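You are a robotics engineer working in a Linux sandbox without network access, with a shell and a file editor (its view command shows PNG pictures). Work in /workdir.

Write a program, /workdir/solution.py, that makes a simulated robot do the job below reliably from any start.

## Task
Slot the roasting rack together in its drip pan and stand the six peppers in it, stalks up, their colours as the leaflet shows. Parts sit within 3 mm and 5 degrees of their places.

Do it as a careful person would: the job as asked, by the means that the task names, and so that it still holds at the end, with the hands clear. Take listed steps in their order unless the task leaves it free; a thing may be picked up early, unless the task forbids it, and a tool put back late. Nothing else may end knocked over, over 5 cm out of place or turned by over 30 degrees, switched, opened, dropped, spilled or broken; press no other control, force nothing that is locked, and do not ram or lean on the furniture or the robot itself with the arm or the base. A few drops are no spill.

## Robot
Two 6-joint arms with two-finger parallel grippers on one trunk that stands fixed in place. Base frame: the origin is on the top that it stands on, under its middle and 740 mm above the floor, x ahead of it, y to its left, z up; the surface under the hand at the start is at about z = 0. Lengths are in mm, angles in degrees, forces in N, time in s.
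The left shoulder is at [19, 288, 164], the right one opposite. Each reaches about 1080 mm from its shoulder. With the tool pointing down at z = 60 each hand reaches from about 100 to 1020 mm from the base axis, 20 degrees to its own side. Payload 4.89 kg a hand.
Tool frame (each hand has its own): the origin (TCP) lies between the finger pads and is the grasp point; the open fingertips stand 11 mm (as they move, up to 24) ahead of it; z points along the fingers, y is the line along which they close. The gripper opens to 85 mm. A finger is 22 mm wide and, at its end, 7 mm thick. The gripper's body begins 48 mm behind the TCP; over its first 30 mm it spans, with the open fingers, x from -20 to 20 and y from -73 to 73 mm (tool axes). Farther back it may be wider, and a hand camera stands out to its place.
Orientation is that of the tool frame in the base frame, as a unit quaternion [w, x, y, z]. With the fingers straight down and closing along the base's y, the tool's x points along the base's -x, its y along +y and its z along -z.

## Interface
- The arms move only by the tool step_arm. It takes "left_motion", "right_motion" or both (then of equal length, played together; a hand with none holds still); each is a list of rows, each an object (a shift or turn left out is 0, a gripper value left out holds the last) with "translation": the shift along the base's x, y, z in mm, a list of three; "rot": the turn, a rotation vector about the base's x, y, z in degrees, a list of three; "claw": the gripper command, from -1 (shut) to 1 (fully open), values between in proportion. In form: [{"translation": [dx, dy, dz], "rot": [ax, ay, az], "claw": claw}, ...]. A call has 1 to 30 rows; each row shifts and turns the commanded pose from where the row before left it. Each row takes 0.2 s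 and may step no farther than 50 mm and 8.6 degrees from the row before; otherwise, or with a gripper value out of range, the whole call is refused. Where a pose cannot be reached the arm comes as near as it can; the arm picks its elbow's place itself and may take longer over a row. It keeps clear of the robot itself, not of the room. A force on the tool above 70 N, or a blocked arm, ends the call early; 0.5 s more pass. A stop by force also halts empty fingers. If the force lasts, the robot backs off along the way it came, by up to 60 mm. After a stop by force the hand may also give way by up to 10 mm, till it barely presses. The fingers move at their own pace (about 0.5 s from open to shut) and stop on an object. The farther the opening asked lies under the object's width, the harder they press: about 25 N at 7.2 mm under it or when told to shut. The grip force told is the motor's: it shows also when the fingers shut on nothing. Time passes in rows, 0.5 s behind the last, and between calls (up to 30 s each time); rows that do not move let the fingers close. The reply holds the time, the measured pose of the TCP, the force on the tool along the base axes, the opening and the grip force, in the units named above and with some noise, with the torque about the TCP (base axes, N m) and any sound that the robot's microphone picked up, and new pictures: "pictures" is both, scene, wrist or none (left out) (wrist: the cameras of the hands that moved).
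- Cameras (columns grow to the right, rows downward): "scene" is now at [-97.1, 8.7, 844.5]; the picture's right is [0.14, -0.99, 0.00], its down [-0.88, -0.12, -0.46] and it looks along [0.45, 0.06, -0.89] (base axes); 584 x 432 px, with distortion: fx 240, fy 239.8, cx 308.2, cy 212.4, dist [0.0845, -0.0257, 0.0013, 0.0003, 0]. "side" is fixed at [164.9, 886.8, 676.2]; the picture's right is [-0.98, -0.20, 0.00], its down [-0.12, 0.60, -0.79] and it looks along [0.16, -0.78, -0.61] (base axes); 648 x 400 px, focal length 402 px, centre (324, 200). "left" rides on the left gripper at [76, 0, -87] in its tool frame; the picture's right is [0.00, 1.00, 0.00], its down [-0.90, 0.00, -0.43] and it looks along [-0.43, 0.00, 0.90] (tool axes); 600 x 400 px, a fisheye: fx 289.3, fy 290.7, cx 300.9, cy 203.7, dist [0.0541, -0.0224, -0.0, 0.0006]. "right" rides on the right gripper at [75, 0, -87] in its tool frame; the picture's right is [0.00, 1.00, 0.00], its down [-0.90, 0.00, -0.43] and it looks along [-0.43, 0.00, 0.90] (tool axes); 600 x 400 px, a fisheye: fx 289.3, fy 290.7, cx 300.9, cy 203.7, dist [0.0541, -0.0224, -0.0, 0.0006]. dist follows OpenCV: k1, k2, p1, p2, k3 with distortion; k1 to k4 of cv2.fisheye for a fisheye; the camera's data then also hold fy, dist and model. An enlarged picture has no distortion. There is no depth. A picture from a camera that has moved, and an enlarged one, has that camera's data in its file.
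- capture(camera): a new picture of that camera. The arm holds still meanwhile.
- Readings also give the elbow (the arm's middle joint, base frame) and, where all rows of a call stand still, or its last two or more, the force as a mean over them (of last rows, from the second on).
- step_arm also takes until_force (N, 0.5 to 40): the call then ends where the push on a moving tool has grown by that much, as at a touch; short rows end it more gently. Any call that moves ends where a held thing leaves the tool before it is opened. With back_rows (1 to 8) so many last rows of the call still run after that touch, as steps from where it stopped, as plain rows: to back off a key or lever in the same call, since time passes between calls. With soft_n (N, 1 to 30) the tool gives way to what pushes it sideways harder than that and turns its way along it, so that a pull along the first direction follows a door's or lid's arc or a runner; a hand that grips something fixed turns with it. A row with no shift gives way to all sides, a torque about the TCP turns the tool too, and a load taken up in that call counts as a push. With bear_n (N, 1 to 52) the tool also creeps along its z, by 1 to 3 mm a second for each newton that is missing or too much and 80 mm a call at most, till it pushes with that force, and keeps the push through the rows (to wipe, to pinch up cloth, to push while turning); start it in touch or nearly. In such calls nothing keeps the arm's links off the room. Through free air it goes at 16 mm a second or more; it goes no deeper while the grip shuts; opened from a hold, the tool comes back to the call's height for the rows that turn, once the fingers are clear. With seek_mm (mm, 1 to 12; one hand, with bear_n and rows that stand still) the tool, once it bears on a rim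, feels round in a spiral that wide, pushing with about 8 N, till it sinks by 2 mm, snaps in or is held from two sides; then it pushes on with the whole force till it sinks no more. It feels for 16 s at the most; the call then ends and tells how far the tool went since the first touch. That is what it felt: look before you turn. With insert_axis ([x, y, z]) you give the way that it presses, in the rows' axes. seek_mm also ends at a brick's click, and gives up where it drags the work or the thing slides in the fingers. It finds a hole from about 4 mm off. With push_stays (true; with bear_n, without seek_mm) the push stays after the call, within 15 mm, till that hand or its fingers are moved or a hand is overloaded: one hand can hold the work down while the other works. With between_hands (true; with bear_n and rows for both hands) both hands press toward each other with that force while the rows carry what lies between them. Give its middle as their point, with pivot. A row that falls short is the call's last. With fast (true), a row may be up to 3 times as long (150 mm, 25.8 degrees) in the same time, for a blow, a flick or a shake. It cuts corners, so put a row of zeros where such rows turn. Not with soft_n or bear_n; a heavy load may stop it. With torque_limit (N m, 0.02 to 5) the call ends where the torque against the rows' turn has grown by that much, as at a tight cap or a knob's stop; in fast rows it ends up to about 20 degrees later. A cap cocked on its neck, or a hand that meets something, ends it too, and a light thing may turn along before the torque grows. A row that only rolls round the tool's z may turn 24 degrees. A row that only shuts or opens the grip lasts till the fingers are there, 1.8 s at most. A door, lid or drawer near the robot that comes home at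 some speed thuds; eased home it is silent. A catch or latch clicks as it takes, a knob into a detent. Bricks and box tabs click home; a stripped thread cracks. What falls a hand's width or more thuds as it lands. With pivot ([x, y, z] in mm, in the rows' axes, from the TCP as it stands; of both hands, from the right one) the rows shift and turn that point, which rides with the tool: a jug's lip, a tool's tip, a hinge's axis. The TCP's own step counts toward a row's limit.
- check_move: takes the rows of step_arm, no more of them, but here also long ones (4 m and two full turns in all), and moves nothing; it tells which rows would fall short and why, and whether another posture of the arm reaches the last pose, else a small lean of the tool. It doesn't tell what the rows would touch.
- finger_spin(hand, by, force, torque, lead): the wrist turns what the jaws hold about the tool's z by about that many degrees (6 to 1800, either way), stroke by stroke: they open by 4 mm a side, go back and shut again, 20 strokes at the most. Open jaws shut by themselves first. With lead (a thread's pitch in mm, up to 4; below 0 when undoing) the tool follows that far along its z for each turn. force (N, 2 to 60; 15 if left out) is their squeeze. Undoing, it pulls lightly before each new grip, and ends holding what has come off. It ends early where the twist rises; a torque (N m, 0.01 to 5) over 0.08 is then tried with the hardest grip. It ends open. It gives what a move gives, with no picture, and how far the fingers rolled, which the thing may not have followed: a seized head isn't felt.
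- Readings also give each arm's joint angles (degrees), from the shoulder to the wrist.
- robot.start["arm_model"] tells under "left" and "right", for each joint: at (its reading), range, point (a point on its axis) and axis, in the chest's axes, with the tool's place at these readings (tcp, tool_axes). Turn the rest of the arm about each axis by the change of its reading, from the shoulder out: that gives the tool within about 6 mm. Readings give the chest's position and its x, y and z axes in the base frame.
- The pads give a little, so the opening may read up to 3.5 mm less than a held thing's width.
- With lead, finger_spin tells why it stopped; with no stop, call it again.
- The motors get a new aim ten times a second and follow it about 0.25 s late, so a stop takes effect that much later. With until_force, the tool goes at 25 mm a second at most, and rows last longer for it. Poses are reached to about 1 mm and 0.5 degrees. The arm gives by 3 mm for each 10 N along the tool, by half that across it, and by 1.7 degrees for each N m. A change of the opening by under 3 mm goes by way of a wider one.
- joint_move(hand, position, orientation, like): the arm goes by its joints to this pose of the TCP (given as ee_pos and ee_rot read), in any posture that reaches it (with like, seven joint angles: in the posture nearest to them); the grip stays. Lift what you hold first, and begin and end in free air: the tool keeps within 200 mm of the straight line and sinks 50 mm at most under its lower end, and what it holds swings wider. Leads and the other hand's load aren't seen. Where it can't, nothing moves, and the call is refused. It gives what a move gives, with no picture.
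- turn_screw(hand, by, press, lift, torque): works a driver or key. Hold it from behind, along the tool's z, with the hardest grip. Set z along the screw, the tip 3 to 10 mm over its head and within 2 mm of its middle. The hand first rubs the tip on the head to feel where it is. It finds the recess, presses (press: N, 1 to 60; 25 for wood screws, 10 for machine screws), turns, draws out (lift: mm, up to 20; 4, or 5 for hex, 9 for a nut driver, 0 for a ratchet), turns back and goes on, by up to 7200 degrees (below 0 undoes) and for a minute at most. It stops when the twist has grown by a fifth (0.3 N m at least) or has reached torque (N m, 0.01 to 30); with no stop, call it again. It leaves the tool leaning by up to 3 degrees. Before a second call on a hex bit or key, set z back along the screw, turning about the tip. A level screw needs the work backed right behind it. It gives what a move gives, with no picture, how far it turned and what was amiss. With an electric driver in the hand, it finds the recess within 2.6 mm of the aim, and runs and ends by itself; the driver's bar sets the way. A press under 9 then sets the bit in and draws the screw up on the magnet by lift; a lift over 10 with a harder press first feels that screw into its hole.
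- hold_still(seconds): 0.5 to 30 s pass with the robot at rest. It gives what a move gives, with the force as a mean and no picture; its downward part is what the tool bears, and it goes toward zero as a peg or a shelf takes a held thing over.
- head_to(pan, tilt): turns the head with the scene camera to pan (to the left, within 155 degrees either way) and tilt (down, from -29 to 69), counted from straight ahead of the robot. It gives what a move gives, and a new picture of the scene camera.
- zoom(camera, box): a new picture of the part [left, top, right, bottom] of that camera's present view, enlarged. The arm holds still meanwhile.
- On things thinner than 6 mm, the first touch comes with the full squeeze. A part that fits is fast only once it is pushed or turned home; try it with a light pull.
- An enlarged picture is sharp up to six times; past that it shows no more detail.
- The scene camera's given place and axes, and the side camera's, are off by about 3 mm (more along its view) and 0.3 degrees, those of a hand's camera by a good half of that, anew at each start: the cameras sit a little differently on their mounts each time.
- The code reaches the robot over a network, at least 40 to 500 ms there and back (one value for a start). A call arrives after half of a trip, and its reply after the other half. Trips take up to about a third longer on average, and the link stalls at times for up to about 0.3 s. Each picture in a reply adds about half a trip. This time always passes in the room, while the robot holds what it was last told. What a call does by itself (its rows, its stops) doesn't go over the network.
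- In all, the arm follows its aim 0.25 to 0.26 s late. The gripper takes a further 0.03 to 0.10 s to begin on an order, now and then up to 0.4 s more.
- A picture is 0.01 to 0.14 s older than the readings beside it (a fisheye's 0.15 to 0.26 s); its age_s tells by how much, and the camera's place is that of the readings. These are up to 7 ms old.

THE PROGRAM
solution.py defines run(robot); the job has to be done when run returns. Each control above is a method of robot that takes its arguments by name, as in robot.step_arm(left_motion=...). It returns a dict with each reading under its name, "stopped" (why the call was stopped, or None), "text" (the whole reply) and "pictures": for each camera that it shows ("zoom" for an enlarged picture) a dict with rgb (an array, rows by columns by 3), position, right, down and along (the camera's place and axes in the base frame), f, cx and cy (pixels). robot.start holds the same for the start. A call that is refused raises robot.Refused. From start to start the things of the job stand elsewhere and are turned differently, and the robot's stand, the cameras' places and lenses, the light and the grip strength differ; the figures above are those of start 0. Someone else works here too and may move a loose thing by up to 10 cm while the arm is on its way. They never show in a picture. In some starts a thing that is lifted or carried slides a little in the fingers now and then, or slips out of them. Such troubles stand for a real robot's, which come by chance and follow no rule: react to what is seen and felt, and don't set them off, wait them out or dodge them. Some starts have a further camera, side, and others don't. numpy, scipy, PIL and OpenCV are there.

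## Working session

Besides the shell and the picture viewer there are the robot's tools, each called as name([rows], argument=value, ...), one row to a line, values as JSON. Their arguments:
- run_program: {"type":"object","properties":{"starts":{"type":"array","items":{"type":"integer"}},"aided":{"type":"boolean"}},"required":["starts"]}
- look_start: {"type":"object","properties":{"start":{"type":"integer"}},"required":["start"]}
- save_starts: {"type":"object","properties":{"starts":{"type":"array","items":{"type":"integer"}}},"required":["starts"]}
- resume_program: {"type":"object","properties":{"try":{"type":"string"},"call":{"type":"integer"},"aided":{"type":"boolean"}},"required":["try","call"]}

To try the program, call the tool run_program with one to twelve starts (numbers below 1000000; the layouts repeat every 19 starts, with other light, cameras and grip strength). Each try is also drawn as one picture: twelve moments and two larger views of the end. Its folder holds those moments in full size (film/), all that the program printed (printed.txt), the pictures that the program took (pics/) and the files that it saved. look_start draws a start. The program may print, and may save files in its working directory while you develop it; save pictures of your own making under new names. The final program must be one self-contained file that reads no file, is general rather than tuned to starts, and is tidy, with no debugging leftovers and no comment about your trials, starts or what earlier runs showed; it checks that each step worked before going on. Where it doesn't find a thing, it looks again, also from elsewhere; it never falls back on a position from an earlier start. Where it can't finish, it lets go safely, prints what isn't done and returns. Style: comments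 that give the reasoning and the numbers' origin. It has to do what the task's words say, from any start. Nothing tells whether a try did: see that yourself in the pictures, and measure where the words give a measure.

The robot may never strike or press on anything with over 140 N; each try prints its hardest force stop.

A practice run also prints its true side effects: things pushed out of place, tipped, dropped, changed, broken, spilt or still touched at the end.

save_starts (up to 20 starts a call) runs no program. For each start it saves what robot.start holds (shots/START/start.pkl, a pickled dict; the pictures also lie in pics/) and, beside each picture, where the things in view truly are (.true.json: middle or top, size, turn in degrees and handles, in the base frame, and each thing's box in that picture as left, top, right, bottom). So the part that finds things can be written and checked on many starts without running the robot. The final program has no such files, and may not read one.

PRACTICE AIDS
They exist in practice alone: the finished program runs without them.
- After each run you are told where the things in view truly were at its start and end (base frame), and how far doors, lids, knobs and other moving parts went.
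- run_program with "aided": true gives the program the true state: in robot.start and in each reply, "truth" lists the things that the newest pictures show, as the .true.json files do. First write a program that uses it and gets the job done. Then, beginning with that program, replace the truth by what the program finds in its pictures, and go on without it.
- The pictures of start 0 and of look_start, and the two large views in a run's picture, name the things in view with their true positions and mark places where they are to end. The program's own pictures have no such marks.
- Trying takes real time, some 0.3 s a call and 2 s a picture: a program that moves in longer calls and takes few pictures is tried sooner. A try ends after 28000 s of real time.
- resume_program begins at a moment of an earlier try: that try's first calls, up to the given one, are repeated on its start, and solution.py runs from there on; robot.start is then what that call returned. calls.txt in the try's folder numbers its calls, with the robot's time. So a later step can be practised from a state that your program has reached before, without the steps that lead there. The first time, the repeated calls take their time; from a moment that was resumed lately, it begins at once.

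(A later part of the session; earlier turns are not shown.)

```bash
cd /workdir; cat src/10_geom.py src/20_kin.py src/30_hand.py
```

```text
import contextlib
import functools
import itertools
from typing import NamedTuple

import cv2
import numpy as np
from scipy import linalg, ndimage
from scipy.spatial.transform import Rotation

# --------------------------------------------------------------------------------------------
# Poses. Lengths are in mm and angles in degrees; a pose is a 4 x 4 matrix.
# --------------------------------------------------------------------------------------------

UP = np.array([0.0, 0.0, 1.0])
DOWN = np.diag([-1.0, 1.0, -1.0, 1.0])  # fingers straight down, closing along y


def shift(x=0.0, y=0.0, z=0.0):
    pose = np.eye(4)
    pose[:3, 3] = x, y, z
    return pose


def turn(x=0.0, y=0.0, z=0.0):
    pose = np.eye(4)
    pose[:3, :3] = cv2.Rodrigues(np.radians([x, y, z]))[0]
    return pose


def inverse(pose):
    back = np.eye(4)
    back[:3, :3] = pose[:3, :3].T
    back[:3, 3] = -pose[:3, :3].T @ pose[:3, 3]
    return back


def apply(pose, points):
    return np.asarray(points, float) @ pose[:3, :3].T + pose[:3, 3]


def unit(vector):
    vector = np.asarray(vector, float)
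    return vector / np.maximum(np.linalg.norm(vector, axis=-1, keepdims=True), 1e-9)


def frame(origin, z_axis, x_hint):
    """The pose with this z axis whose x axis comes nearest to the hint."""
    z_axis = unit(z_axis)
    y_axis = unit(np.cross(z_axis, x_hint))
    pose = shift(*origin)
    pose[:3, :3] = np.stack([np.cross(y_axis, z_axis), y_axis, z_axis], 1)
    return pose


def difference(start, end):
    """The shift and the rotation vector, along the base's axes, from one pose to another."""
    rotation = Rotation.from_matrix(end[:3, :3] @ start[:3, :3].T)
    return end[:3, 3] - start[:3, 3], rotation.as_rotvec(degrees=True)


def apart(start, end):
    """The distance and the angle between two poses."""
    step, spin = difference(start, end)
    return float(np.linalg.norm(step)), float(np.linalg.norm(spin))


def moved(pose, step, spin=(0.0, 0.0, 0.0)):
    """The pose shifted along the base's axes and turned about its own origin."""
    new = turn(*spin) @ pose
    new[:3, 3] = pose[:3, 3] + step
    return new


def raised(pose, height):
    return shift(z=height) @ pose


def backed(pose, distance):
    """A tool pose drawn back along its own axis."""
    return pose @ shift(z=-distance)


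def about(point, rotation):
    return shift(*point) @ rotation @ shift(*-np.asarray(point, float))


def line(start, end, step_mm, step_deg):
    """Evenly spaced poses after start, up to and including end."""
    step, spin = difference(start, end)
    count = int(np.ceil(max(np.linalg.norm(step) / step_mm, np.linalg.norm(spin) / step_deg, 1e-6)))
    return [moved(start, step * k / count, spin * k / count) for k in range(1, count + 1)]


def heading(pose):
    return float(np.degrees(np.arctan2(pose[1, 0], pose[0, 0])))


def lean(pose):
    """How far the pose's z axis is from pointing straight up."""
    return float(np.degrees(np.arccos(np.clip(pose[2, 2], -1.0, 1.0))))


def box(pose, x, y, z):
    """A solid box, given by its spans in the frame of pose, as (centre pose, half sizes)."""
    spans = np.array([x, y, z], float)
    return pose @ shift(*spans.mean(1)), np.abs(spans[:, 1] - spans[:, 0]) / 2


def box_distance(points, boxes):
    """The signed distance from each point to the nearest of the boxes."""
    nearest = np.full(points.shape[:-1], 1e4)
    for pose, half in boxes:
        out = np.abs((points - pose[:3, 3]) @ pose[:3, :3]) - half
        inside = np.minimum(out.max(-1), 0.0)
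        nearest = np.minimum(nearest, np.linalg.norm(np.maximum(out, 0.0), axis=-1) + inside)
    return nearest


def ground(points, boxes):
    """The height of whatever is uppermost at each point's place: a box's top, or the table."""
    height = np.zeros(len(points))
    for pose, half in boxes:
        extent = np.abs(pose[:3, :3]) @ half
        level = np.column_stack([points[:, :2], np.full(len(points), pose[2, 3])])
        over = box_distance(level, [(pose, half)]) < 1.0
        height[over] = np.maximum(height[over], pose[2, 3] + extent[2])
    return height


def hidden(eye, points, boxes):
    """Which of the points one of the boxes hides from the eye."""
    blocked = np.zeros(len(points), bool)
    for pose, half in boxes:
        origin = (eye - pose[:3, 3]) @ pose[:3, :3]
        ray = (points - eye) @ pose[:3, :3]
        ray[np.abs(ray) < 1e-9] = 1e-9
        low, high = (-half - origin) / ray, (half - origin) / ray
        enter, leave = np.minimum(low, high).max(1), np.maximum(low, high).min(1)
        blocked |= (enter < leave) & (enter < 1.0) & (leave > 0.0)
    return blocked


# --------------------------------------------------------------------------------------------
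# The arms: kinematics and clearance. The link lengths and joint ranges are those of
# robot.start["arm_model"]; the left arm is the right one mirrored in y.
# --------------------------------------------------------------------------------------------

SHOULDER = np.array([60.0, -420.0, 164.0])
UPPER_ARM, FOREARM, WRIST_OFFSET, WRIST_LINK, TOOL_LENGTH = 425.0, 392.0, 134.0, 100.0, 242.0
MIRROR = {"right": np.array([1.0, 1.0, 1.0]), "left": np.array([1.0, -1.0, 1.0])}
# Some degrees inside the real ranges; joint 5 also stays off 0, where the wrist is singular.
JOINT_LOW = np.array([-165.0, -90.0, 14.0, -60.0, 14.0, -170.0])
JOINT_HIGH = np.array([165.0, 105.0, 160.0, 267.0, 164.0, 170.0])
# Folded up over its own base, where an idle arm is out of the other's way and of the head's view.
PARKED = np.array([-12.0, -22.0, 82.0, 60.0, 90.0, 0.0])

CAMERA_IN_TOOL = frame([76.0, 0.0, -87.0], [-0.43, 0.0, 0.903], [0.0, 1.0, 0.0])
FULL_OPENING = 85.0
PAD_MIDDLE = 14.0  # of what the shut fingers hold, along the tool's z

LINKS = ("base", "shoulder", "upper", "elbow", "fore", "wrist1", "wrist2", "wrist3", "palm",
         "knuckles", "tips", "camera")
LINK_RADII = np.array([60.0, 60.0, 50.0, 55.0, 38.0, 40.0, 40.0, 40.0, 40.0, 22.0, 12.0, 20.0])
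# The last four of these links, in the tool frame.
HAND_CAPSULES = np.array([[[0, 0, -142], [0, 0, -95]], [[0, -50, -65], [0, 50, -65]],
                          [[0, -42, 0], [0, 42, 0]], [[82, 0, -98], [30, 0, -130]]], float)
# The head's mast: its clamp at the origin, the bracket and the pole behind it.
MAST = np.array([[[0.0, 0.0, 0.0], [0.0, 0.0, 70.0]], [[20.0, 0.0, 80.0], [-100.0, 0.0, 80.0]],
                 [[-100.0, 0.0, 80.0], [-100.0, 0.0, 850.0]]])
MAST_RADII = np.array([55.0, 40.0, 40.0])
SELF_PAIRS = np.array([(a, b) for a in range(3) for b in range(5, 12)]
                      + [(0, 4), (1, 4), (4, 9), (4, 10), (4, 11)])
# check_move lets these capsules come to about 40 mm of each other, and the controller stops there.
# It lets the two hands come as near as they like, so a smaller margin is kept between them.
SELF_MARGIN, MAST_MARGIN, OTHER_MARGIN, HANDS_MARGIN = 44.0, 36.0, 43.0, 10.0


def skeleton(side, joints):
    """For rows of joint angles: the tool poses, and the ends of one capsule for each of LINKS."""
    q = np.radians(np.atleast_2d(joints)).T[:, :, None]
    out = np.concatenate([np.cos(q[0]), np.sin(q[0]), 0 * q[0]], 1)
    across = np.cross(UP, out)
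    upper = out * np.sin(q[1]) + UP * np.cos(q[1])
    fore = out * np.sin(q[1] + q[2]) + UP * np.cos(q[1] + q[2])
    pitch = q[1] + q[2] - q[3]
    link = out * np.cos(pitch) - UP * np.sin(pitch)
    z = across * np.cos(q[4]) - np.cross(link, across) * np.sin(q[4])
    x = -link * np.cos(q[5]) - np.cross(z, link) * np.sin(q[5])
    y = np.cross(z, x)
    base = SHOULDER + 0 * out
    shoulder = base + 138 * across
    elbow = base + 7 * across + UPPER_ARM * upper
    wrist1 = elbow + FOREARM * fore
    wrist2 = wrist1 + (WRIST_OFFSET - 7) * across
    wrist3 = wrist2 + WRIST_LINK * link
    tcp = wrist3 + TOOL_LENGTH * z
    capsules = np.array([
        (base - 164 * UP, base + 20 * UP), (shoulder - 100 * across, shoulder + 20 * across),
        (shoulder, shoulder + 400 * upper), (elbow + 20 * across, elbow + 140 * across),
        (elbow + 10 * fore, elbow + 390 * fore), (wrist1 - 20 * across, wrist1 + 120 * across),
        (wrist2 - 10 * link, wrist2 + 110 * link), (wrist3 - 20 * z, wrist3 + 100 * z)])
    sign = MIRROR[side]
    poses = np.tile(np.eye(4), (len(tcp), 1, 1))
    poses[:, :3] = np.stack([x, y * sign[1], z, tcp], 2) * sign[:, None]
    hand = np.einsum("nij,klj->nkli", poses[:, :3, :3], HAND_CAPSULES) + poses[:, None, None, :3, 3]
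    return poses, np.concatenate([capsules.transpose(2, 0, 1, 3) * sign, hand], 1)


def solve_all(side, poses):
    """For each tool pose the joint angles, elbow up and wrist unflipped; NaN where there are none."""
    def dot(a, b):
        return (a * b).sum(1)

    x, _, z, tcp = (np.asarray(poses)[:, :3] * MIRROR[side][:, None]).transpose(2, 0, 1)
    wrist = tcp - TOOL_LENGTH * z - SHOULDER
    radius = np.maximum(np.hypot(wrist[:, 0], wrist[:, 1]), WRIST_OFFSET)
    pan = np.arctan2(wrist[:, 1], wrist[:, 0]) - np.arcsin(WRIST_OFFSET / radius)
    out = np.column_stack([np.cos(pan), np.sin(pan), 0 * pan])
    across = np.column_stack([-np.sin(pan), np.cos(pan), 0 * pan])
    pitch = np.arctan2(-dot(z, out), -z[:, 2])
    link = out * np.cos(pitch)[:, None] - UP * np.sin(pitch)[:, None]
    reach, height = dot(wrist - WRIST_LINK * link, out), wrist[:, 2] - WRIST_LINK * link[:, 2]
    cosine = (reach ** 2 + height ** 2 - UPPER_ARM ** 2 - FOREARM ** 2) / (2 * UPPER_ARM * FOREARM)
    bend = np.arccos(np.clip(cosine, -1, 1))
    lift = np.arctan2(reach, height) - np.arctan2(FOREARM * np.sin(bend), UPPER_ARM + FOREARM * cosine)
    joints = np.degrees([pan, lift, bend, lift + bend - pitch, np.arccos(np.clip(dot(z, across), -1, 1)),
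                         np.arctan2(-dot(x, np.cross(z, link)), -dot(x, link))]).T
    joints[:, 3] = (joints[:, 3] + 76) % 360 - 76
    joints[(radius < WRIST_OFFSET + 15) | ((joints < JOINT_LOW) | (joints > JOINT_HIGH)).any(1)] = np.nan
    return joints


def segment_distance(first, second):
    """The distances between segments, each given by its two ends in the second last axis."""
    u, v = first[..., 1, :] - first[..., 0, :], second[..., 1, :] - second[..., 0, :]
    w = first[..., 0, :] - second[..., 0, :]
    uu, vv, uv = (u * u).sum(-1) + 1e-9, (v * v).sum(-1) + 1e-9, (u * v).sum(-1)
    uw, vw = (u * w).sum(-1), (v * w).sum(-1)
    s = np.clip((uv * vw - vv * uw) / (uu * vv - uv * uv + 1e-6), 0, 1)
    t = np.clip((uv * s + vw) / vv, 0, 1)
    s = np.clip((uv * t - uw) / uu, 0, 1)
    return np.linalg.norm(w + s[..., None] * u - t[..., None] * v, axis=-1)


def finger_pivot(opening):
    """Where a finger hinges on its 57.5 mm link, along the tool's z; its tip is 44.5 mm farther.

    This gives the stated 11 mm ahead of the TCP when open and 24 mm when shut."""
    return -77.5 + np.sqrt(57.5 ** 2 - (opening / 2 - 5.7) ** 2)


def fingertip(opening):
    return finger_pivot(opening) + 44.5


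@functools.cache
def gripper_balls(opening):
    """The gripper at this opening as balls (x, y, z, radius) in the tool frame."""
    gap, pivot = opening / 2, finger_pivot(opening)
    share = 1 - opening / FULL_OPENING
    balls = [(x, gap + 3.7, z, 3.7) for x in (-7.5, 0, 7.5)
             for z in np.linspace(pivot + 8, pivot + 41.5, 7)]
    # The outer linkage runs from the finger's heel over the knuckle to the palm.
    corners = np.array([[gap + 8, pivot + 4], [gap + 25, pivot - 6],
                        [63 - 8 * share, -87 + 23 * share], [31, -84]])
    for a, b in zip(corners, corners[1:]):
        balls += [(x, y, z, 8.0) for x in (-7, 7) for y, z in np.linspace(a, b, 4)]
    balls += [(x, y, z, 6.0) for x in (-14, 0, 14)
              for y, z in np.linspace([gap + 7.5, pivot], [13, -77], 6)]
    balls += [(x, -y, z, r) for x, y, z, r in balls]
    balls += [(x, y, -80, 17.0) for x in (-12, 12) for y in (-24, 0, 24)]
    balls += [(0, 0, -105, 42.0), (0, 0, -135, 40.0), (-42, 0, -113, 26.0), (83, 0, -100, 22.0),
              (55, 0, -120, 12.0)]
    return np.array(balls, float)


def carried(pose, balls):
    return np.column_stack([apply(pose, balls[:, :3]), balls[:, 3]])


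def arm_balls(side, joints, pose, opening):
    """A whole arm as balls in the base frame, for what it hides from the cameras."""
    capsules = skeleton(side, joints)[1][0]
    balls = [(*point, radius) for (a, b), radius in zip(capsules[:8], LINK_RADII + 5)
             for point in np.linspace(a, b, 2 + int(np.linalg.norm(b - a) / 35))]
    return np.vstack([balls, carried(pose, gripper_balls(round(opening)))])


def body_clearance(capsules, other):
    """How far an arm keeps from itself, the mast and the other arm's capsules, less the margins."""
    own = (segment_distance(capsules[:, SELF_PAIRS[:, 0]], capsules[:, SELF_PAIRS[:, 1]])
           - LINK_RADII[SELF_PAIRS].sum(1) - SELF_MARGIN)
    own[:, -1] += 10  # the camera may come nearer to its own forearm
    mast = segment_distance(capsules[:, 1:, None], MAST) - MAST_RADII - MAST_MARGIN
    arm = segment_distance(capsules[:, 1:, None], other[:, None]) - LINK_RADII - OTHER_MARGIN
    arm[:, -4:, -4:] += OTHER_MARGIN - HANDS_MARGIN
    rest = np.minimum(mast.min(2), arm.min(2)) - LINK_RADII[1:]
    return np.minimum(own.min(1), rest.min(1))


def hands_clearance(first, second):
    """How far two hands at these tool poses keep from each other, less the margin."""
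    gaps = segment_distance(apply(first, HAND_CAPSULES)[:, None], apply(second, HAND_CAPSULES))
    return (gaps - LINK_RADII[-4:] - LINK_RADII[-4:, None]).min() - HANDS_MARGIN


def load_clearance(poses, capsules, other, load):
    """How far a carried thing keeps from the mast, the other arm and its own, less 20 mm."""
    points = np.einsum("nij,mj->nmi", poses[:, :3, :3], load[::3, :3]) + poses[:, None, :3, 3]
    fixed = np.concatenate([MAST, other[0]])
    bodies = np.concatenate([np.broadcast_to(fixed, (len(poses), *fixed.shape)), capsules[:, :5]], 1)
    gaps = segment_distance(np.stack([points, points], 2)[:, :, None], bodies[:, None])
    return (gaps - np.concatenate([MAST_RADII, LINK_RADII, LINK_RADII[:5]])).min((1, 2)) - 20


def room_clearance(poses, capsules, balls, boxes):
    """How far the hand's balls keep from the table and the boxes.

    The arm's links count as 20 mm thicker, and keep over the cloths that lie about (60 mm high)."""
    points = np.einsum("nij,mj->nmi", poses[:, :3, :3], balls[:, :3]) + poses[:, None, :3, 3]
    low, high = points.min((0, 1)) - 90, points.max((0, 1)) + 90
    near = [(pose, half) for pose, half in boxes
            if np.all(np.abs(pose[:3, 3] - (low + high) / 2)
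                      < (high - low) / 2 + np.abs(pose[:3, :3]) @ half)]
    hand = np.minimum(box_distance(points, near), points[..., 2]) - balls[:, 3]
    along = np.linspace(0, 1, 6)[:, None]
    links = capsules[:, 3:8, :1] * (1 - along) + capsules[:, 3:8, 1:] * along
    tall = [(pose, half) for pose, half in boxes if pose[2, 3] + np.abs(pose[2, :3]) @ half > 55]
    arm = np.minimum(box_distance(links, tall), links[..., 2] - 55) - LINK_RADII[3:8, None] - 20
    return np.minimum(hand.min(1), arm.min((1, 2)))


def swing_clearance(poses, load, boxes):
    """How far a load would keep off things if it pivoted between the pads, less 8 mm.

    A jolt can turn a pinched sheet by some 35 degrees, which lowers a rail's end by 65 mm."""
    lever = np.hypot(load[:, 0], load[:, 2] - PAD_MIDDLE)
    far = load[lever >= 0.6 * lever.max(), :3][::2]
    swung = np.vstack([apply(about(PAD_MIDDLE * UP, turn(y=angle)), far) for angle in (-36, -18, 18, 36)])
    points = np.einsum("nij,mj->nmi", poses[:, :3, :3], swung) + poses[:, None, :3, 3]
    return np.minimum(box_distance(points, boxes), points[..., 2]).min(1) - 8


def joint_steps(start, end, step):
    """Evenly spaced joint angles after start; the big joints swing the hand most, so count more."""
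    count = int(np.ceil(np.abs((end - start) * [2, 2, 1.6, 1, 1, 0.7]).max() / step + 1e-6))
    return np.linspace(start, end, count + 1)[1:]


def find_path(start, goal, clearance):
    """Corner points of a clear way through joint space (two random trees that meet), or None.

    clearance gives a row of distances, none of which may fall below 0, for each row of angles.
    Start and goal may be nearer to things than the way between them has to keep."""
    ends = np.array([start, goal])
    slack = np.minimum(clearance(ends) - 2.0, 0.0)

    def free(a, b):
        steps = joint_steps(a, b, 2.5)
        away = np.abs(steps[:, None] - ends).max(2)
        allowed = (slack * np.clip(1.5 - away / 12.0, 0, 1)[..., None]).min(1)
        return all(np.all(clearance(steps[k::4]) >= allowed[k::4]) for k in range(min(4, len(steps))))

    if free(start, goal):
        return [start, goal]
    random = np.random.default_rng(0)
    low = np.maximum(ends.min(0) - [30, 45, 55, 55, 40, 30], JOINT_LOW)
    high = np.minimum(ends.max(0) + [30, 15, 20, 40, 40, 30], JOINT_HIGH)
    trees = [[[start]], [[goal]]]
    for attempt in range(500):
        grown, other = trees[attempt % 2], trees[1 - attempt % 2]
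        aim = random.uniform(low, high)
        branch = min(grown, key=lambda b: np.linalg.norm(b[-1] - aim))
        aim = branch[-1] + (aim - branch[-1]) * min(1.0, random.uniform(15, 70) / np.linalg.norm(aim - branch[-1]))
        if clearance(aim[None]).min() < 0 or not free(branch[-1], aim):
            continue
        grown.append(branch + [aim])
        meet = min(other, key=lambda b: np.linalg.norm(b[-1] - aim))
        if free(aim, meet[-1]):
            path = (grown[-1] + meet[::-1])[::1 - 2 * (attempt % 2)]
            return shorten(path, free, random)
    return None


def shorten(path, free, random):
    """Cuts the corners of a path wherever the straight way is clear."""
    for _ in range(25):
        if len(path) < 3:
            break
        i, j = sorted(random.choice(len(path) - 1, 2, replace=False))
        a, b = (path[k] + (path[k + 1] - path[k]) * random.uniform() for k in (i, j))
        if free(a, b):
            path = path[:i + 1] + [a, b] + path[j + 1:]
    kept = [path[0]]
    for k in range(1, len(path) - 1):
        if not free(kept[-1], path[k + 1]):
            kept.append(path[k])
    return kept + [path[-1]]


# --------------------------------------------------------------------------------------------
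# Moving one hand
# --------------------------------------------------------------------------------------------

class Setback(Exception):
    """A step did not work out; the caller looks again and tries anew."""


class NoWay(Setback):
    """No clear way was found for an arm, which has not moved."""


NO_LOAD = np.zeros((0, 4))
APPROACH = 50.0  # the straight way in to a grasp, and out again
TALLEST = 115.0  # the filled rack, with its stalks
LONGEST_ROW = 48.0, 8.4  # just under the 50 mm and 8.6 degrees that step_arm takes


def rows_through(poses):
    steps = [difference(a, b) for a, b in zip(poses, poses[1:])]
    return [{"translation": step.tolist(), "rot": spin.tolist()} for step, spin in steps]


class Hand:
    def __init__(self, robot, side):
        self.robot, self.side = robot, side
        self.other = None
        self.part, self.grip = None, None  # what it holds, and the tool's pose in that thing's frame
        self.mount = None  # from the camera's stated pose to its true one, once that is measured
        self.note(robot.start)
        self.aim = self.pose  # the commanded pose, from which the rows of the next call count

    def note(self, reply):
        w, x, y, z = reply[self.side + "_ee_rot"]
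        self.pose = shift(*reply[self.side + "_ee_pos"])
        self.pose[:3, :3] = Rotation.from_quat([x, y, z, w]).as_matrix()
        self.joints = np.delete(np.array(reply[self.side + "_joint angles"], float), 2)
        self.opening = float(np.clip(reply[self.side + "_width"], 0, FULL_OPENING))
        if self.part:
            self.part.pose = self.pose @ inverse(self.grip)

    @property
    def load(self):
        return carried(inverse(self.grip), self.part.balls) if self.part else NO_LOAD

    @property
    def loose(self):
        """The opening that lets go of what it holds, with little room taken."""
        return min(max(self.opening + 7.5, 24.0), FULL_OPENING)

    def feels_part(self):
        """Whether something keeps the fingers from closing as far as they were told to."""
        return self.opening > SQUEEZE[self.part.kind] + 1.5

    def is_off(self, goal):
        distance, angle = apart(self.pose, goal)
        return distance > 8 or angle > 4

    def play(self, poses, opening=None, **options):
        """Moves through the poses, one to a row. Returns whether a touch ended it early."""
        for first in range(0, len(poses), 30):
            some = poses[first:first + 30]
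            rows = rows_through([self.aim] + some)
            if opening is not None:
                rows[0]["claw"] = float(np.clip(2 * opening / FULL_OPENING - 1, -1, 1))
            try:
                reply = self.robot.step_arm(**{self.side + "_motion": rows}, **options)
            except self.robot.Refused as refusal:
                raise Setback(f"a move of the {self.side} hand was refused: {refusal}") from refusal
            self.note(reply)
            self.other.note(reply)
            stopped = reply["stopped"]
            if not stopped and self.is_off(some[-1]):  # a second reading tells a jolt from a block
                self.note(self.robot.hold_still(seconds=0.5))
                stopped = "it fell short" if self.is_off(some[-1]) else None
            self.aim = self.pose if stopped else some[-1]
            for hand in (self, self.other):
                if hand.part and not hand.feels_part():
                    raise Setback(f"the {hand.part.name} has slipped out of the {hand.side} hand")
            if stopped and "until_force" in options and reply["stopped"]:
                return True
            if stopped:
                raise Setback(f"the {self.side} hand was stopped: {stopped}")
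        return False

    def rest(self):
        """A picture is up to 0.26 s old and the arm lags as much, so it has to stand first."""
        self.play([self.aim] * 2)

    def set_opening(self, opening):
        self.play([self.aim] * 4, opening)

    def go(self, goal, step=15.0):
        """A straight move through free air."""
        self.play(line(self.aim, goal, step, step / 5) + [goal])

    def feel(self, goal, force, step):
        """A straight move that ends at a touch; returns whether it did.

        The stop comes 0.3 s late and the arm gives 0.3 mm a newton, so that each mm of a row's
        step adds some 5 N. Below 4 N the readings' noise passes for a touch."""
        return self.play(line(self.aim, goal, step, step), until_force=force)

    def creep(self, way, goal, distances):
        """Feels its way through way(goal, distance), taking out its error; returns whether it touched.

        Friction leaves the hand up to 1.5 mm off, to a side that depends on how it last moved. So
        the error is measured while it keeps going one way, and not at rest, where it would wind up."""
        self.go(way(goal, distances[0]), 7.0)
        step, spin = np.zeros((2, 3))
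        for distance in distances[1:]:
            wanted = way(goal, distance)
            if self.feel(moved(wanted, step, spin), 8.0, 3.0):
                return True
            step, spin = (step, spin) + 0.8 * np.array(difference(self.pose, wanted))
        return False

    def let_go(self):
        """Eases the grip first, so that the part settles between the pads, and then backs off."""
        self.part, openings = None, (self.opening + 5, self.loose)
        for opening in openings:
            self.set_opening(opening)
        self.go(backed(self.aim, APPROACH), 12.0)

    def rise(self, boxes):
        """Backs empty fingers out from among things, and goes up over all that is on the table."""
        if not self.part and self.clearance(self.joints[None], boxes, 12.0, self.opening)[0] < 0:
            ways = [(backed, raised)] * 2
        else:
            ways = []
        lowest = carried(self.aim, np.vstack([gripper_balls(round(self.opening)), self.load]))[:, 2].min()
        ways += [(raised, backed)] * int(np.ceil((TALLEST + 20 - lowest) / 25))
        for choice in ways:
            goals = [goal for goal in (way(self.aim, 25.0) for way in choice)
                     if self.reaches([goal], [], self.opening, other=self.other.joints) > -4]
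            if not goals or self.feel(goals[0], 15.0, 5.0):
                return

    def clearance(self, joints, boxes, margin, opening, load=NO_LOAD, other=None):
        """The room that is left, beyond the margins, at each row of joint angles."""
        poses, capsules = skeleton(self.side, joints)
        others = skeleton(self.other.side, self.other.joints if other is None else other)[1]
        balls = np.vstack([gripper_balls(round(opening)), load])
        room = np.minimum(body_clearance(capsules, others),
                          room_clearance(poses, capsules, balls, boxes) - margin)
        return np.minimum(room, load_clearance(poses, capsules, others, load)) if len(load) else room

    def reaches(self, poses, boxes, opening, load=NO_LOAD, other=PARKED):
        """The least clearance along straight moves through the poses; below 0 it can't be done."""
        if np.isnan(solve_all(self.side, poses)).any():
            return -np.inf
        joints = solve_all(self.side, sum((line(a, b, 12.0, 6.0) for a, b in zip(poses, poses[1:])), poses[:1]))
        if not np.all(np.abs(np.diff(joints, axis=0)) < 30):
            return -np.inf
        return float(self.clearance(joints, boxes, 0.0, opening, load, other).min())

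    def hover(self, low, boxes):
        """The tool's pose raised, as far as the arm can, till the load has room to swing."""
        pose = low
        while swing_clearance(pose[None], self.load, boxes)[0] < 2:
            if self.reaches([raised(pose, 10.0)], boxes, self.opening, self.load) < 8:
                break
            pose = raised(pose, 10.0)
        return pose

    def is_allowed(self, poses):
        """Whether the robot's own check finds that it would not fall short on this way."""
        rows = rows_through([self.aim] + poses[::-1 - len(poses) // 30][::-1])
        with contextlib.suppress(self.robot.Refused):  # too long a way to be checked
            return "fall short" not in self.robot.check_move(**{self.side + "_motion": rows})["text"]
        return True

    def paced(self, path, goal):
        """Rows' poses along a path of joint angles; with a load, slower and with gentle ends."""
        fine = np.vstack([joint_steps(a, b, 0.5) for a, b in zip(path, path[1:])])
        pace = 0.6 if self.part else 1.0
        poses, last = [], self.aim
        for pose in skeleton(self.side, fine)[0]:
            step = pose[:3, 3] - last[:3, 3]
            angle = np.degrees(np.arccos(np.clip((np.sum(pose[:3, :3] * last[:3, :3]) - 1) / 2, -1, 1)))
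            ease = min(1.0, 0.4 + 0.3 * len(poses), 0.4 + np.linalg.norm(goal[:3, 3] - pose[:3, 3]) / 80)
            if max(np.linalg.norm(step) / 38, angle / 7) >= pace * ease:
                poses += line(last, pose, *LONGEST_ROW)
                last = pose
        return poses + line(last, goal, *LONGEST_ROW)

    def travel(self, goal, boxes, opening=None):
        """Goes to this pose on a way that keeps 20 mm off everything, or 12 where that is all there is."""
        joints, load = solve_all(self.side, [goal])[0], self.load
        opening = self.opening if opening is None else opening
        # Near things the fingers stay as they are; they change where there is room for it.
        roomy = self.clearance(self.joints[None], boxes, 5.0, max(self.opening, opening))[0] > 0
        on_way = self.opening if self.part or (opening > self.opening and not roomy) else opening

        def room(spare, may_swing, angles):
            plain = self.clearance(angles, boxes, 12.0, on_way, load) - spare
            if not may_swing:
                return plain[:, None]
            return np.column_stack([plain, swing_clearance(skeleton(self.side, angles)[0], load, boxes)])

        # The widest margin comes last: it is for when the robot's own check objects to the others.
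        demands = [(8.0, True)] * bool(self.part) + [(8.0, False), (0.0, False), (25.0, False)]
        for demand in demands * int(np.isfinite(joints).all()):
            path = find_path(self.joints, joints, functools.partial(room, *demand))
            if path and self.is_allowed(poses := self.paced(path, goal)):
                break
        else:
            raise NoWay(f"there is no clear way for the {self.side} arm")
        self.play(poses + [goal] * 3, None if self.part else on_way)
        if not self.part and abs(self.opening - opening) > 2:
            self.set_opening(opening)
```

```bash
cd /workdir; cat src/40_parts.py src/45_shapes.py
```

```text
# --------------------------------------------------------------------------------------------
# The parts, as measured in enlarged hand-camera pictures. Each has its origin in the middle of
# its underside, x along its length and z up; a pepper has it at its tip, with z to the stalk.
# --------------------------------------------------------------------------------------------

SHEET = 4.0  # thickness of the ends and rails
PAN_FLOOR, SOCKET_TOP, SOCKET_X = 5.0, 25.0, 95.0
END_SHOULDER, END_HEIGHT, NOTCH_Y = 60.0, 82.0, 54.0
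RAIL_HEIGHT = 32.0
RACK_TOP = PAN_FLOOR + END_SHOULDER  # ends and rails are flush here and carry the plate
PLATE_THICKNESS, FIN_TOP = 3.0, 28.0
HOLES = [(x, y) for y in (32.0, -32.0) for x in (-56.0, 0.0, 56.0)]
HOLE_RADIUS = 14.9
BOARD_TOP = 10.0
COLOURS = ("red", "yellow", "green")
# A pepper's radius along its axis, from the tip to the calyx.
PEPPER_Z = np.array([0.0, 2.0, 5.0, 10.0, 18.0, 26.0, 38.0, 48.0, 58.0, 64.0, 70.0, 74.0, 76.0])
PEPPER_RADIUS = np.array([0.5, 3.5, 5.7, 7.9, 10.0, 11.6, 13.0, 14.2, 15.5, 16.0, 15.3, 13.0, 9.0])
PEPPER_SEAT = 48.5  # where it is as wide as a hole

SOLIDS = {
    "pan": [((-125, 125), (-85, 85), (0, PAN_FLOOR))]
    + [((-125, 125), (s * 80, s * 85), (0, 12.5)) for s in (-1, 1)]
    + [((s * 120, s * 125), (-85, 85), (0, 12.5)) for s in (-1, 1)]
    + [((s * 87.5, s * 102.5), (t * 32, t * 73.5), (0, SOCKET_TOP)) for s in (-1, 1) for t in (-1, 1)],
    "end": [((-68, 68), (-2, 2), (0, END_SHOULDER)), ((-16, 16), (-2, 2), (END_SHOULDER, END_HEIGHT))],
    "rail": [((-110, 110), (-2, 2), (0, RAIL_HEIGHT))],
    "plate": [((-108, 108), (-64, 64), (0, PLATE_THICKNESS)), ((-24, 24), (-3, 3), (0, FIN_TOP))],
    "pepper": [((-9, 9), (-9, 9), (0, 20)), ((-13, 13), (-13, 13), (20, 48)),
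               ((-15, 15), (-15, 15), (48, 76)), ((-4, 4), (-4, 4), (76, 94))],
    "pepper board": [((-135, 135), (-125, 125), (0, BOARD_TOP))]
    + [((-39, 135), (s * 120, s * 125), (0, 17.5)) for s in (-1, 1)]
    + [((x, x + 5), (-125, 125), (0, 17.5)) for x in (-39, 130)]
    + [((x - 9, x + 9), (-50, 50), (0, 24)) for x in (-115, -68)],
    "rack board": [((-125, 125), (-125, 125), (0, BOARD_TOP))]
    + [((-60, 60), (y - 9, y + 9), (0, 22)) for y in (-100, -52)],
    # The leaning sheet with its stand as a flight of steps, and the wall behind it.
    "leaflet": [((-212, 212), (z / 2, 195), (z, z + 45)) for z in range(0, 270, 45)]
    + [((-1500, 1500), (195, 400), (0, 1500))],
}
MIDDLES = {"pan": 5.0, "end": 41.0, "rail": 16.0, "plate": 3.0, "pepper": 47.5}
SHEET_OF_LEAFLET = turn(x=63)  # A3, with x to its right and y to its top

# Where the parts belong, in the pan's frame.
SEATS = {"end": [shift(x, 0, PAN_FLOOR) @ turn(z=90) for x in (-SOCKET_X, SOCKET_X)],
         "rail": [shift(0, y, RACK_TOP - RAIL_HEIGHT) for y in (NOTCH_Y, -NOTCH_Y)],
         "plate": [shift(z=RACK_TOP)],
         "pepper": [shift(*hole, RACK_TOP + PLATE_THICKNESS - PEPPER_SEAT) for hole in HOLES]}
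# The opening asked for when gripping. Steel takes the full 25 N; a pepper, 31.5 mm wide, gets 19.
SQUEEZE = {"end": 0.0, "rail": 0.0, "plate": 0.0, "pepper": 26.0}
# How far above its seat a part can first touch the rack on its way down.
ENTRY = {"end": SOCKET_TOP - PAN_FLOOR, "rail": RAIL_HEIGHT, "plate": END_HEIGHT - END_SHOULDER,
         "pepper": PEPPER_SEAT}
HOVER = 30.0  # more than that, while it is not yet known how far it has slid in the fingers


class Part:
    def __init__(self, kind, colour=None):
        self.kind, self.colour = kind, colour
        self.name = f"{colour} {kind}" if colour else kind
        self.tint = TINTS[colour or kind]
        self.pose = None  # while it is not known where it is
        self.last_seen = None
        self.seat = None  # its pose in the pan's frame, once it sits there
        self.riders = []  # the parts that sit in it

    def move_to(self, pose):
        self.pose = pose
        for rider in self.riders:
            rider.pose = pose @ rider.seat

    def lose(self):
        self.last_seen = self.pose
        for part in [self] + self.riders:
            part.pose = None

    def boxes(self, pose=None):
        return [box(self.pose if pose is None else pose, *spans) for spans in SOLIDS[self.kind]]

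    def middle(self, pose=None):
        return apply(self.pose if pose is None else pose, [0, 0, MIDDLES.get(self.kind, 0.0)])

    def lowest(self, pose=None):
        balls = carried(self.pose if pose is None else pose, self.balls)
        return (balls[:, 2] - balls[:, 3]).min()

    def alike(self, pose):
        """The poses that look the same as this one. A lying pepper's first has its x axis up."""
        if self.kind != "pepper":
            return [pose, pose @ turn(z=180)]
        level = frame(pose[:3, 3], pose[:3, 2], UP if lean(pose) > 30 else [1, 0, 0])
        return [level @ turn(z=roll) for roll in range(0, 360, 20)]

    def nearest(self, wanted, pose=None):
        """The look-alike of the wanted pose that takes the least turning."""
        pose = self.pose if pose is None else pose
        if self.kind == "pepper":
            return frame(wanted[:3, 3], wanted[:3, 2], pose[:3, 0])
        return min(self.alike(wanted), key=lambda same: apart(pose, same)[1])

    def within(self, wanted, distance, angle, pose=None):
        """Whether its middle is that near to where it is wanted, and it is turned no more."""
        pose = self.pose if pose is None else pose
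        return (np.linalg.norm(self.middle(pose) - self.middle(wanted)) <= distance
                and apart(pose, self.nearest(wanted, pose))[1] <= angle)

    def balls(self):
        """The part as balls (x, y, z, radius) in its own frame, for when it is carried."""
        if self.kind == "pepper":
            heights = np.array([6.0, 14.0, 24.0, 36.0, 48.0, 62.0])
            radii = np.interp(heights, PEPPER_Z, PEPPER_RADIUS)
            return np.array([(0, 0, z, r) for z, r in zip(heights, radii)] + [(0, 0, 88, 6)])
        spans = SOLIDS[self.kind][0]
        axes = [np.linspace(low + 1.5, high - 1.5, int(np.ceil((high - low) / 16)) + (high - low > 5))
                for low, high in spans]
        return np.array([(*point, 1.5) for point in itertools.product(*axes)])


def mirrored(half):
    """An outline from its right half, which runs upward; the whole runs anticlockwise."""
    return half + [(-x, y) for x, y in half[::-1]]


def rounded(half_x, half_y, radius, steps=3):
    """The outline of a rectangle with round corners, anticlockwise."""
    return [(sx * (half_x - radius) + radius * np.cos(a), sy * (half_y - radius) + radius * np.sin(a))
            for k, (sx, sy) in enumerate([(1, 1), (-1, 1), (-1, -1), (1, -1)])
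            for a in np.linspace(k, k + 1, steps + 1) * np.pi / 2]


def along_outline(outline, spacing):
    """Points along an outline with their directions. Short sides count for more, being rare."""
    corners = np.array([(x, y, 0.0) for x, y in outline])
    for a, b in zip(corners, np.roll(corners, -1, 0)):
        length = np.linalg.norm(b - a)
        count = int(round(length / (spacing if length > 40 else spacing / 2)))
        for share in (np.arange(count) + 0.5) / max(count, 1):
            yield a + share * (b - a), (b - a) / length


def prism(outline, low, high, pose=np.eye(4)):
    """Samples of the edges of an extruded outline: point, direction and the two faces' normals."""
    rows = []
    for point, direction in along_outline(outline, 6.0):
        out = np.cross(direction, UP)
        rows += [(point + high * UP, direction, out, UP), (point + low * UP, direction, out, -UP)]
    corners = np.array([(x, y, 0.0) for x, y in outline])
    sides = unit(np.roll(corners, -1, 0) - corners)
    for corner, before, after in zip(corners, np.roll(sides, 1, 0), sides):
        if np.cross(before, after)[2] > 0.55:
            for z in np.linspace(low, high, max(2, int((high - low) / 4)) + 2)[1:-1]:
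                rows.append((corner + z * UP, UP, np.cross(before, UP), np.cross(after, UP)))
    rows = np.array(rows) @ pose[:3, :3].T
    rows[:, 0] += pose[:3, 3]
    return rows


def plate_edges():
    circle = [(np.cos(a), -np.sin(a)) for a in np.radians(np.arange(0, 360, 22.5))]
    outlines = [rounded(108, 64, 4.0, 1)]
    outlines += [np.array(circle) * HOLE_RADIUS / 0.981 + hole for hole in HOLES]
    outlines += [[(x - 3, -16.75), (x - 3, 16.75), (x + 3, 16.75), (x + 3, -16.75)] for x in (-95, 95)]
    fin = prism([(24, -3), (24, 3), (-24, 3), (-24, -3)], PLATE_THICKNESS, FIN_TOP)
    return np.concatenate([prism(outline, 0, PLATE_THICKNESS) for outline in outlines]
                          + [fin[fin[:, 0, 2] > PLATE_THICKNESS + 1]])


def board_edges(kind):
    """The upper edges of a board and of the walls and holders on it."""
    rows = np.concatenate([prism([(x1, y0), (x1, y1), (x0, y1), (x0, y0)], 0, top)
                           for (x0, x1), (y0, y1), (_, top) in
                           (map(sorted, spans) for spans in SOLIDS[kind])])
    covered = box_distance(rows[:, 0] + UP - rows[:, 2], [box(np.eye(4), *s) for s in SOLIDS[kind]]) < 0
    return rows[(rows[:, 3, 2] > 0.9) & ~covered][::2]


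def leaflet_edges():
    rows = [(point, direction, unit(np.cross(direction, UP) - 20 * UP), UP)
            for point, direction in along_outline([(210, 0), (210, 297), (-210, 297), (-210, 0)], 10.0)]
    return np.array(rows) @ SHEET_OF_LEAFLET[:3, :3].T


def pepper_outline(eye):
    """A point every 2 mm round a pepper as the eye sees it, and the way out of it there.

    A pepper is convex, so this is the hull of its skin in perspective. The calyx is left out."""
    middle = PEPPER_SKIN.mean(0)
    view = frame(eye, middle - eye, np.roll(middle - eye, 1) * [1, -1, 1] + [0, 1e-3, 0])
    seen = apply(inverse(view), PEPPER_SKIN)
    flat = seen[:, :2] / seen[:, 2:] * np.linalg.norm(middle - eye)
    hull = cv2.convexHull(np.float32(flat), returnPoints=False).ravel()
    hull = np.append(hull, hull[0])
    way = np.append(0, np.cumsum(np.linalg.norm(np.diff(flat[hull], axis=0), axis=1)))
    marks = np.linspace(0, way[-1], int(way[-1] / 2), endpoint=False)
    points = np.column_stack([np.interp(marks, way, values) for values in PEPPER_SKIN[hull].T])
    out = unit(np.cross(np.roll(points, -1, 0) - np.roll(points, 1, 0), points - eye))
    out *= np.sign(((points - middle) * out).sum())
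    return points[points[:, 2] < 74], out[points[:, 2] < 74]


def rim_skin():
    """Samples of the upper, outer quarter of the pan's rolled rim: point and normal."""
    rows = []
    for point, direction in along_outline(rounded(123.1, 83.1, 10.2), 6.0):
        for angle in np.radians(np.arange(-5, 90, 5)):
            normal = np.cross(direction, UP) * np.cos(angle) + UP * np.sin(angle)
            rows.append((point + 11.3 * UP + 2.0 * normal, normal))
    return np.array(rows)


def rim_outline(eye):
    """The samples of the pan's rim that the eye sees aslant, and the way out of it there."""
    points, out = RIM_SKIN.transpose(1, 0, 2)
    aslant = np.abs((out * unit(eye - points)).sum(1)) < np.sin(RING[1] / 2)
    return points[aslant], out[aslant]


RING = np.radians(np.arange(0, 360, 5))
STANDING = turn(x=90)
EDGES = {
    "end": prism(mirrored([(67, 0), (68, 3), (68, 60), (58.5, 60), (56.5, 58), (56.5, 44), (51.5, 44),
                           (51.5, 58), (49.5, 60), (16, 60), (16, 74), (11, 82)]), -2, 2, STANDING),
    "rail": prism(mirrored([(90.6, 0), (92.6, 3), (92.6, 16), (97.4, 16), (97.4, 3), (99.4, 0),
                            (110, 0), (110, 32)]), -2, 2, STANDING),
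    "plate": plate_edges(),
    "pepper board": board_edges("pepper board"),
    "rack board": board_edges("rack board"),
    "leaflet": leaflet_edges(),
}
RIM_SKIN = rim_skin()
# At its glossy rim a pepper mirrors what is round it, and so looks 0.25 mm slimmer than it is.
PEPPER_SKIN = np.array([(r * np.cos(angle), r * np.sin(angle), z)
                        for z, r in zip(PEPPER_Z, PEPPER_RADIUS - 0.25) for angle in RING])
# Mixes of red, green and blue in which each thing is brighter than the wood and all else round it.
# Steel mirrors the wood in its upright faces, so its mix holds only for faces that look up.
STEEL = ("end", "rail", "plate")
TINTS = {"pan": (-0.8, 0.0, 0.9), "red": (0.45, -0.9, 0.0), "green": (-0.85, 0.75, -0.25),
         "yellow": (0.0, 0.45, -0.9), "pepper board": (0.2, 0.6, 0.0), "rack board": (0.2, 0.6, 0.0),
         "leaflet": (-0.2, 0.0, 0.8)} | dict.fromkeys(STEEL, (-0.4, 0.0, 1.0))


def contour(kind, pose, eye):
    """The places where a thing shows an edge to the eye, in the base frame.

    Returns the points, the edge's direction, the way out of the thing, and whether the thing's
    tint is to be seen on the inside."""
    local_eye, up = apply(inverse(pose), eye), pose[2, :3]
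    if kind not in EDGES:
        points, out = (rim_outline if kind == "pan" else pepper_outline)(local_eye)
        direction, tinted = unit(np.cross(out, local_eye - points)), np.ones(len(points), bool)
    else:
        points, direction = EDGES[kind][:, 0], EDGES[kind][:, 1]
        normals = EDGES[kind][:, 2:]
        facing = (normals * unit(local_eye - points)[:, None]).sum(2) > 0.06
        # Of the faces in view the more upward one counts as the inside.
        rank = np.where(facing, normals @ up, -2.0)
        inner = rank.argmax(1)
        inside, other = normals[np.arange(len(points)), inner], normals[np.arange(len(points)), 1 - inner]
        out = unit(other - inside * (other * inside).sum(1, keepdims=True))
        tinted = (rank.min(1) < 0.6) & ((rank.max(1) > 0.6) | (kind not in STEEL))
        keep = facing.any(1)
        points, direction, out, tinted = points[keep], direction[keep], out[keep], tinted[keep]
    return apply(pose, points), direction @ pose[:3, :3].T, out @ pose[:3, :3].T, tinted
```

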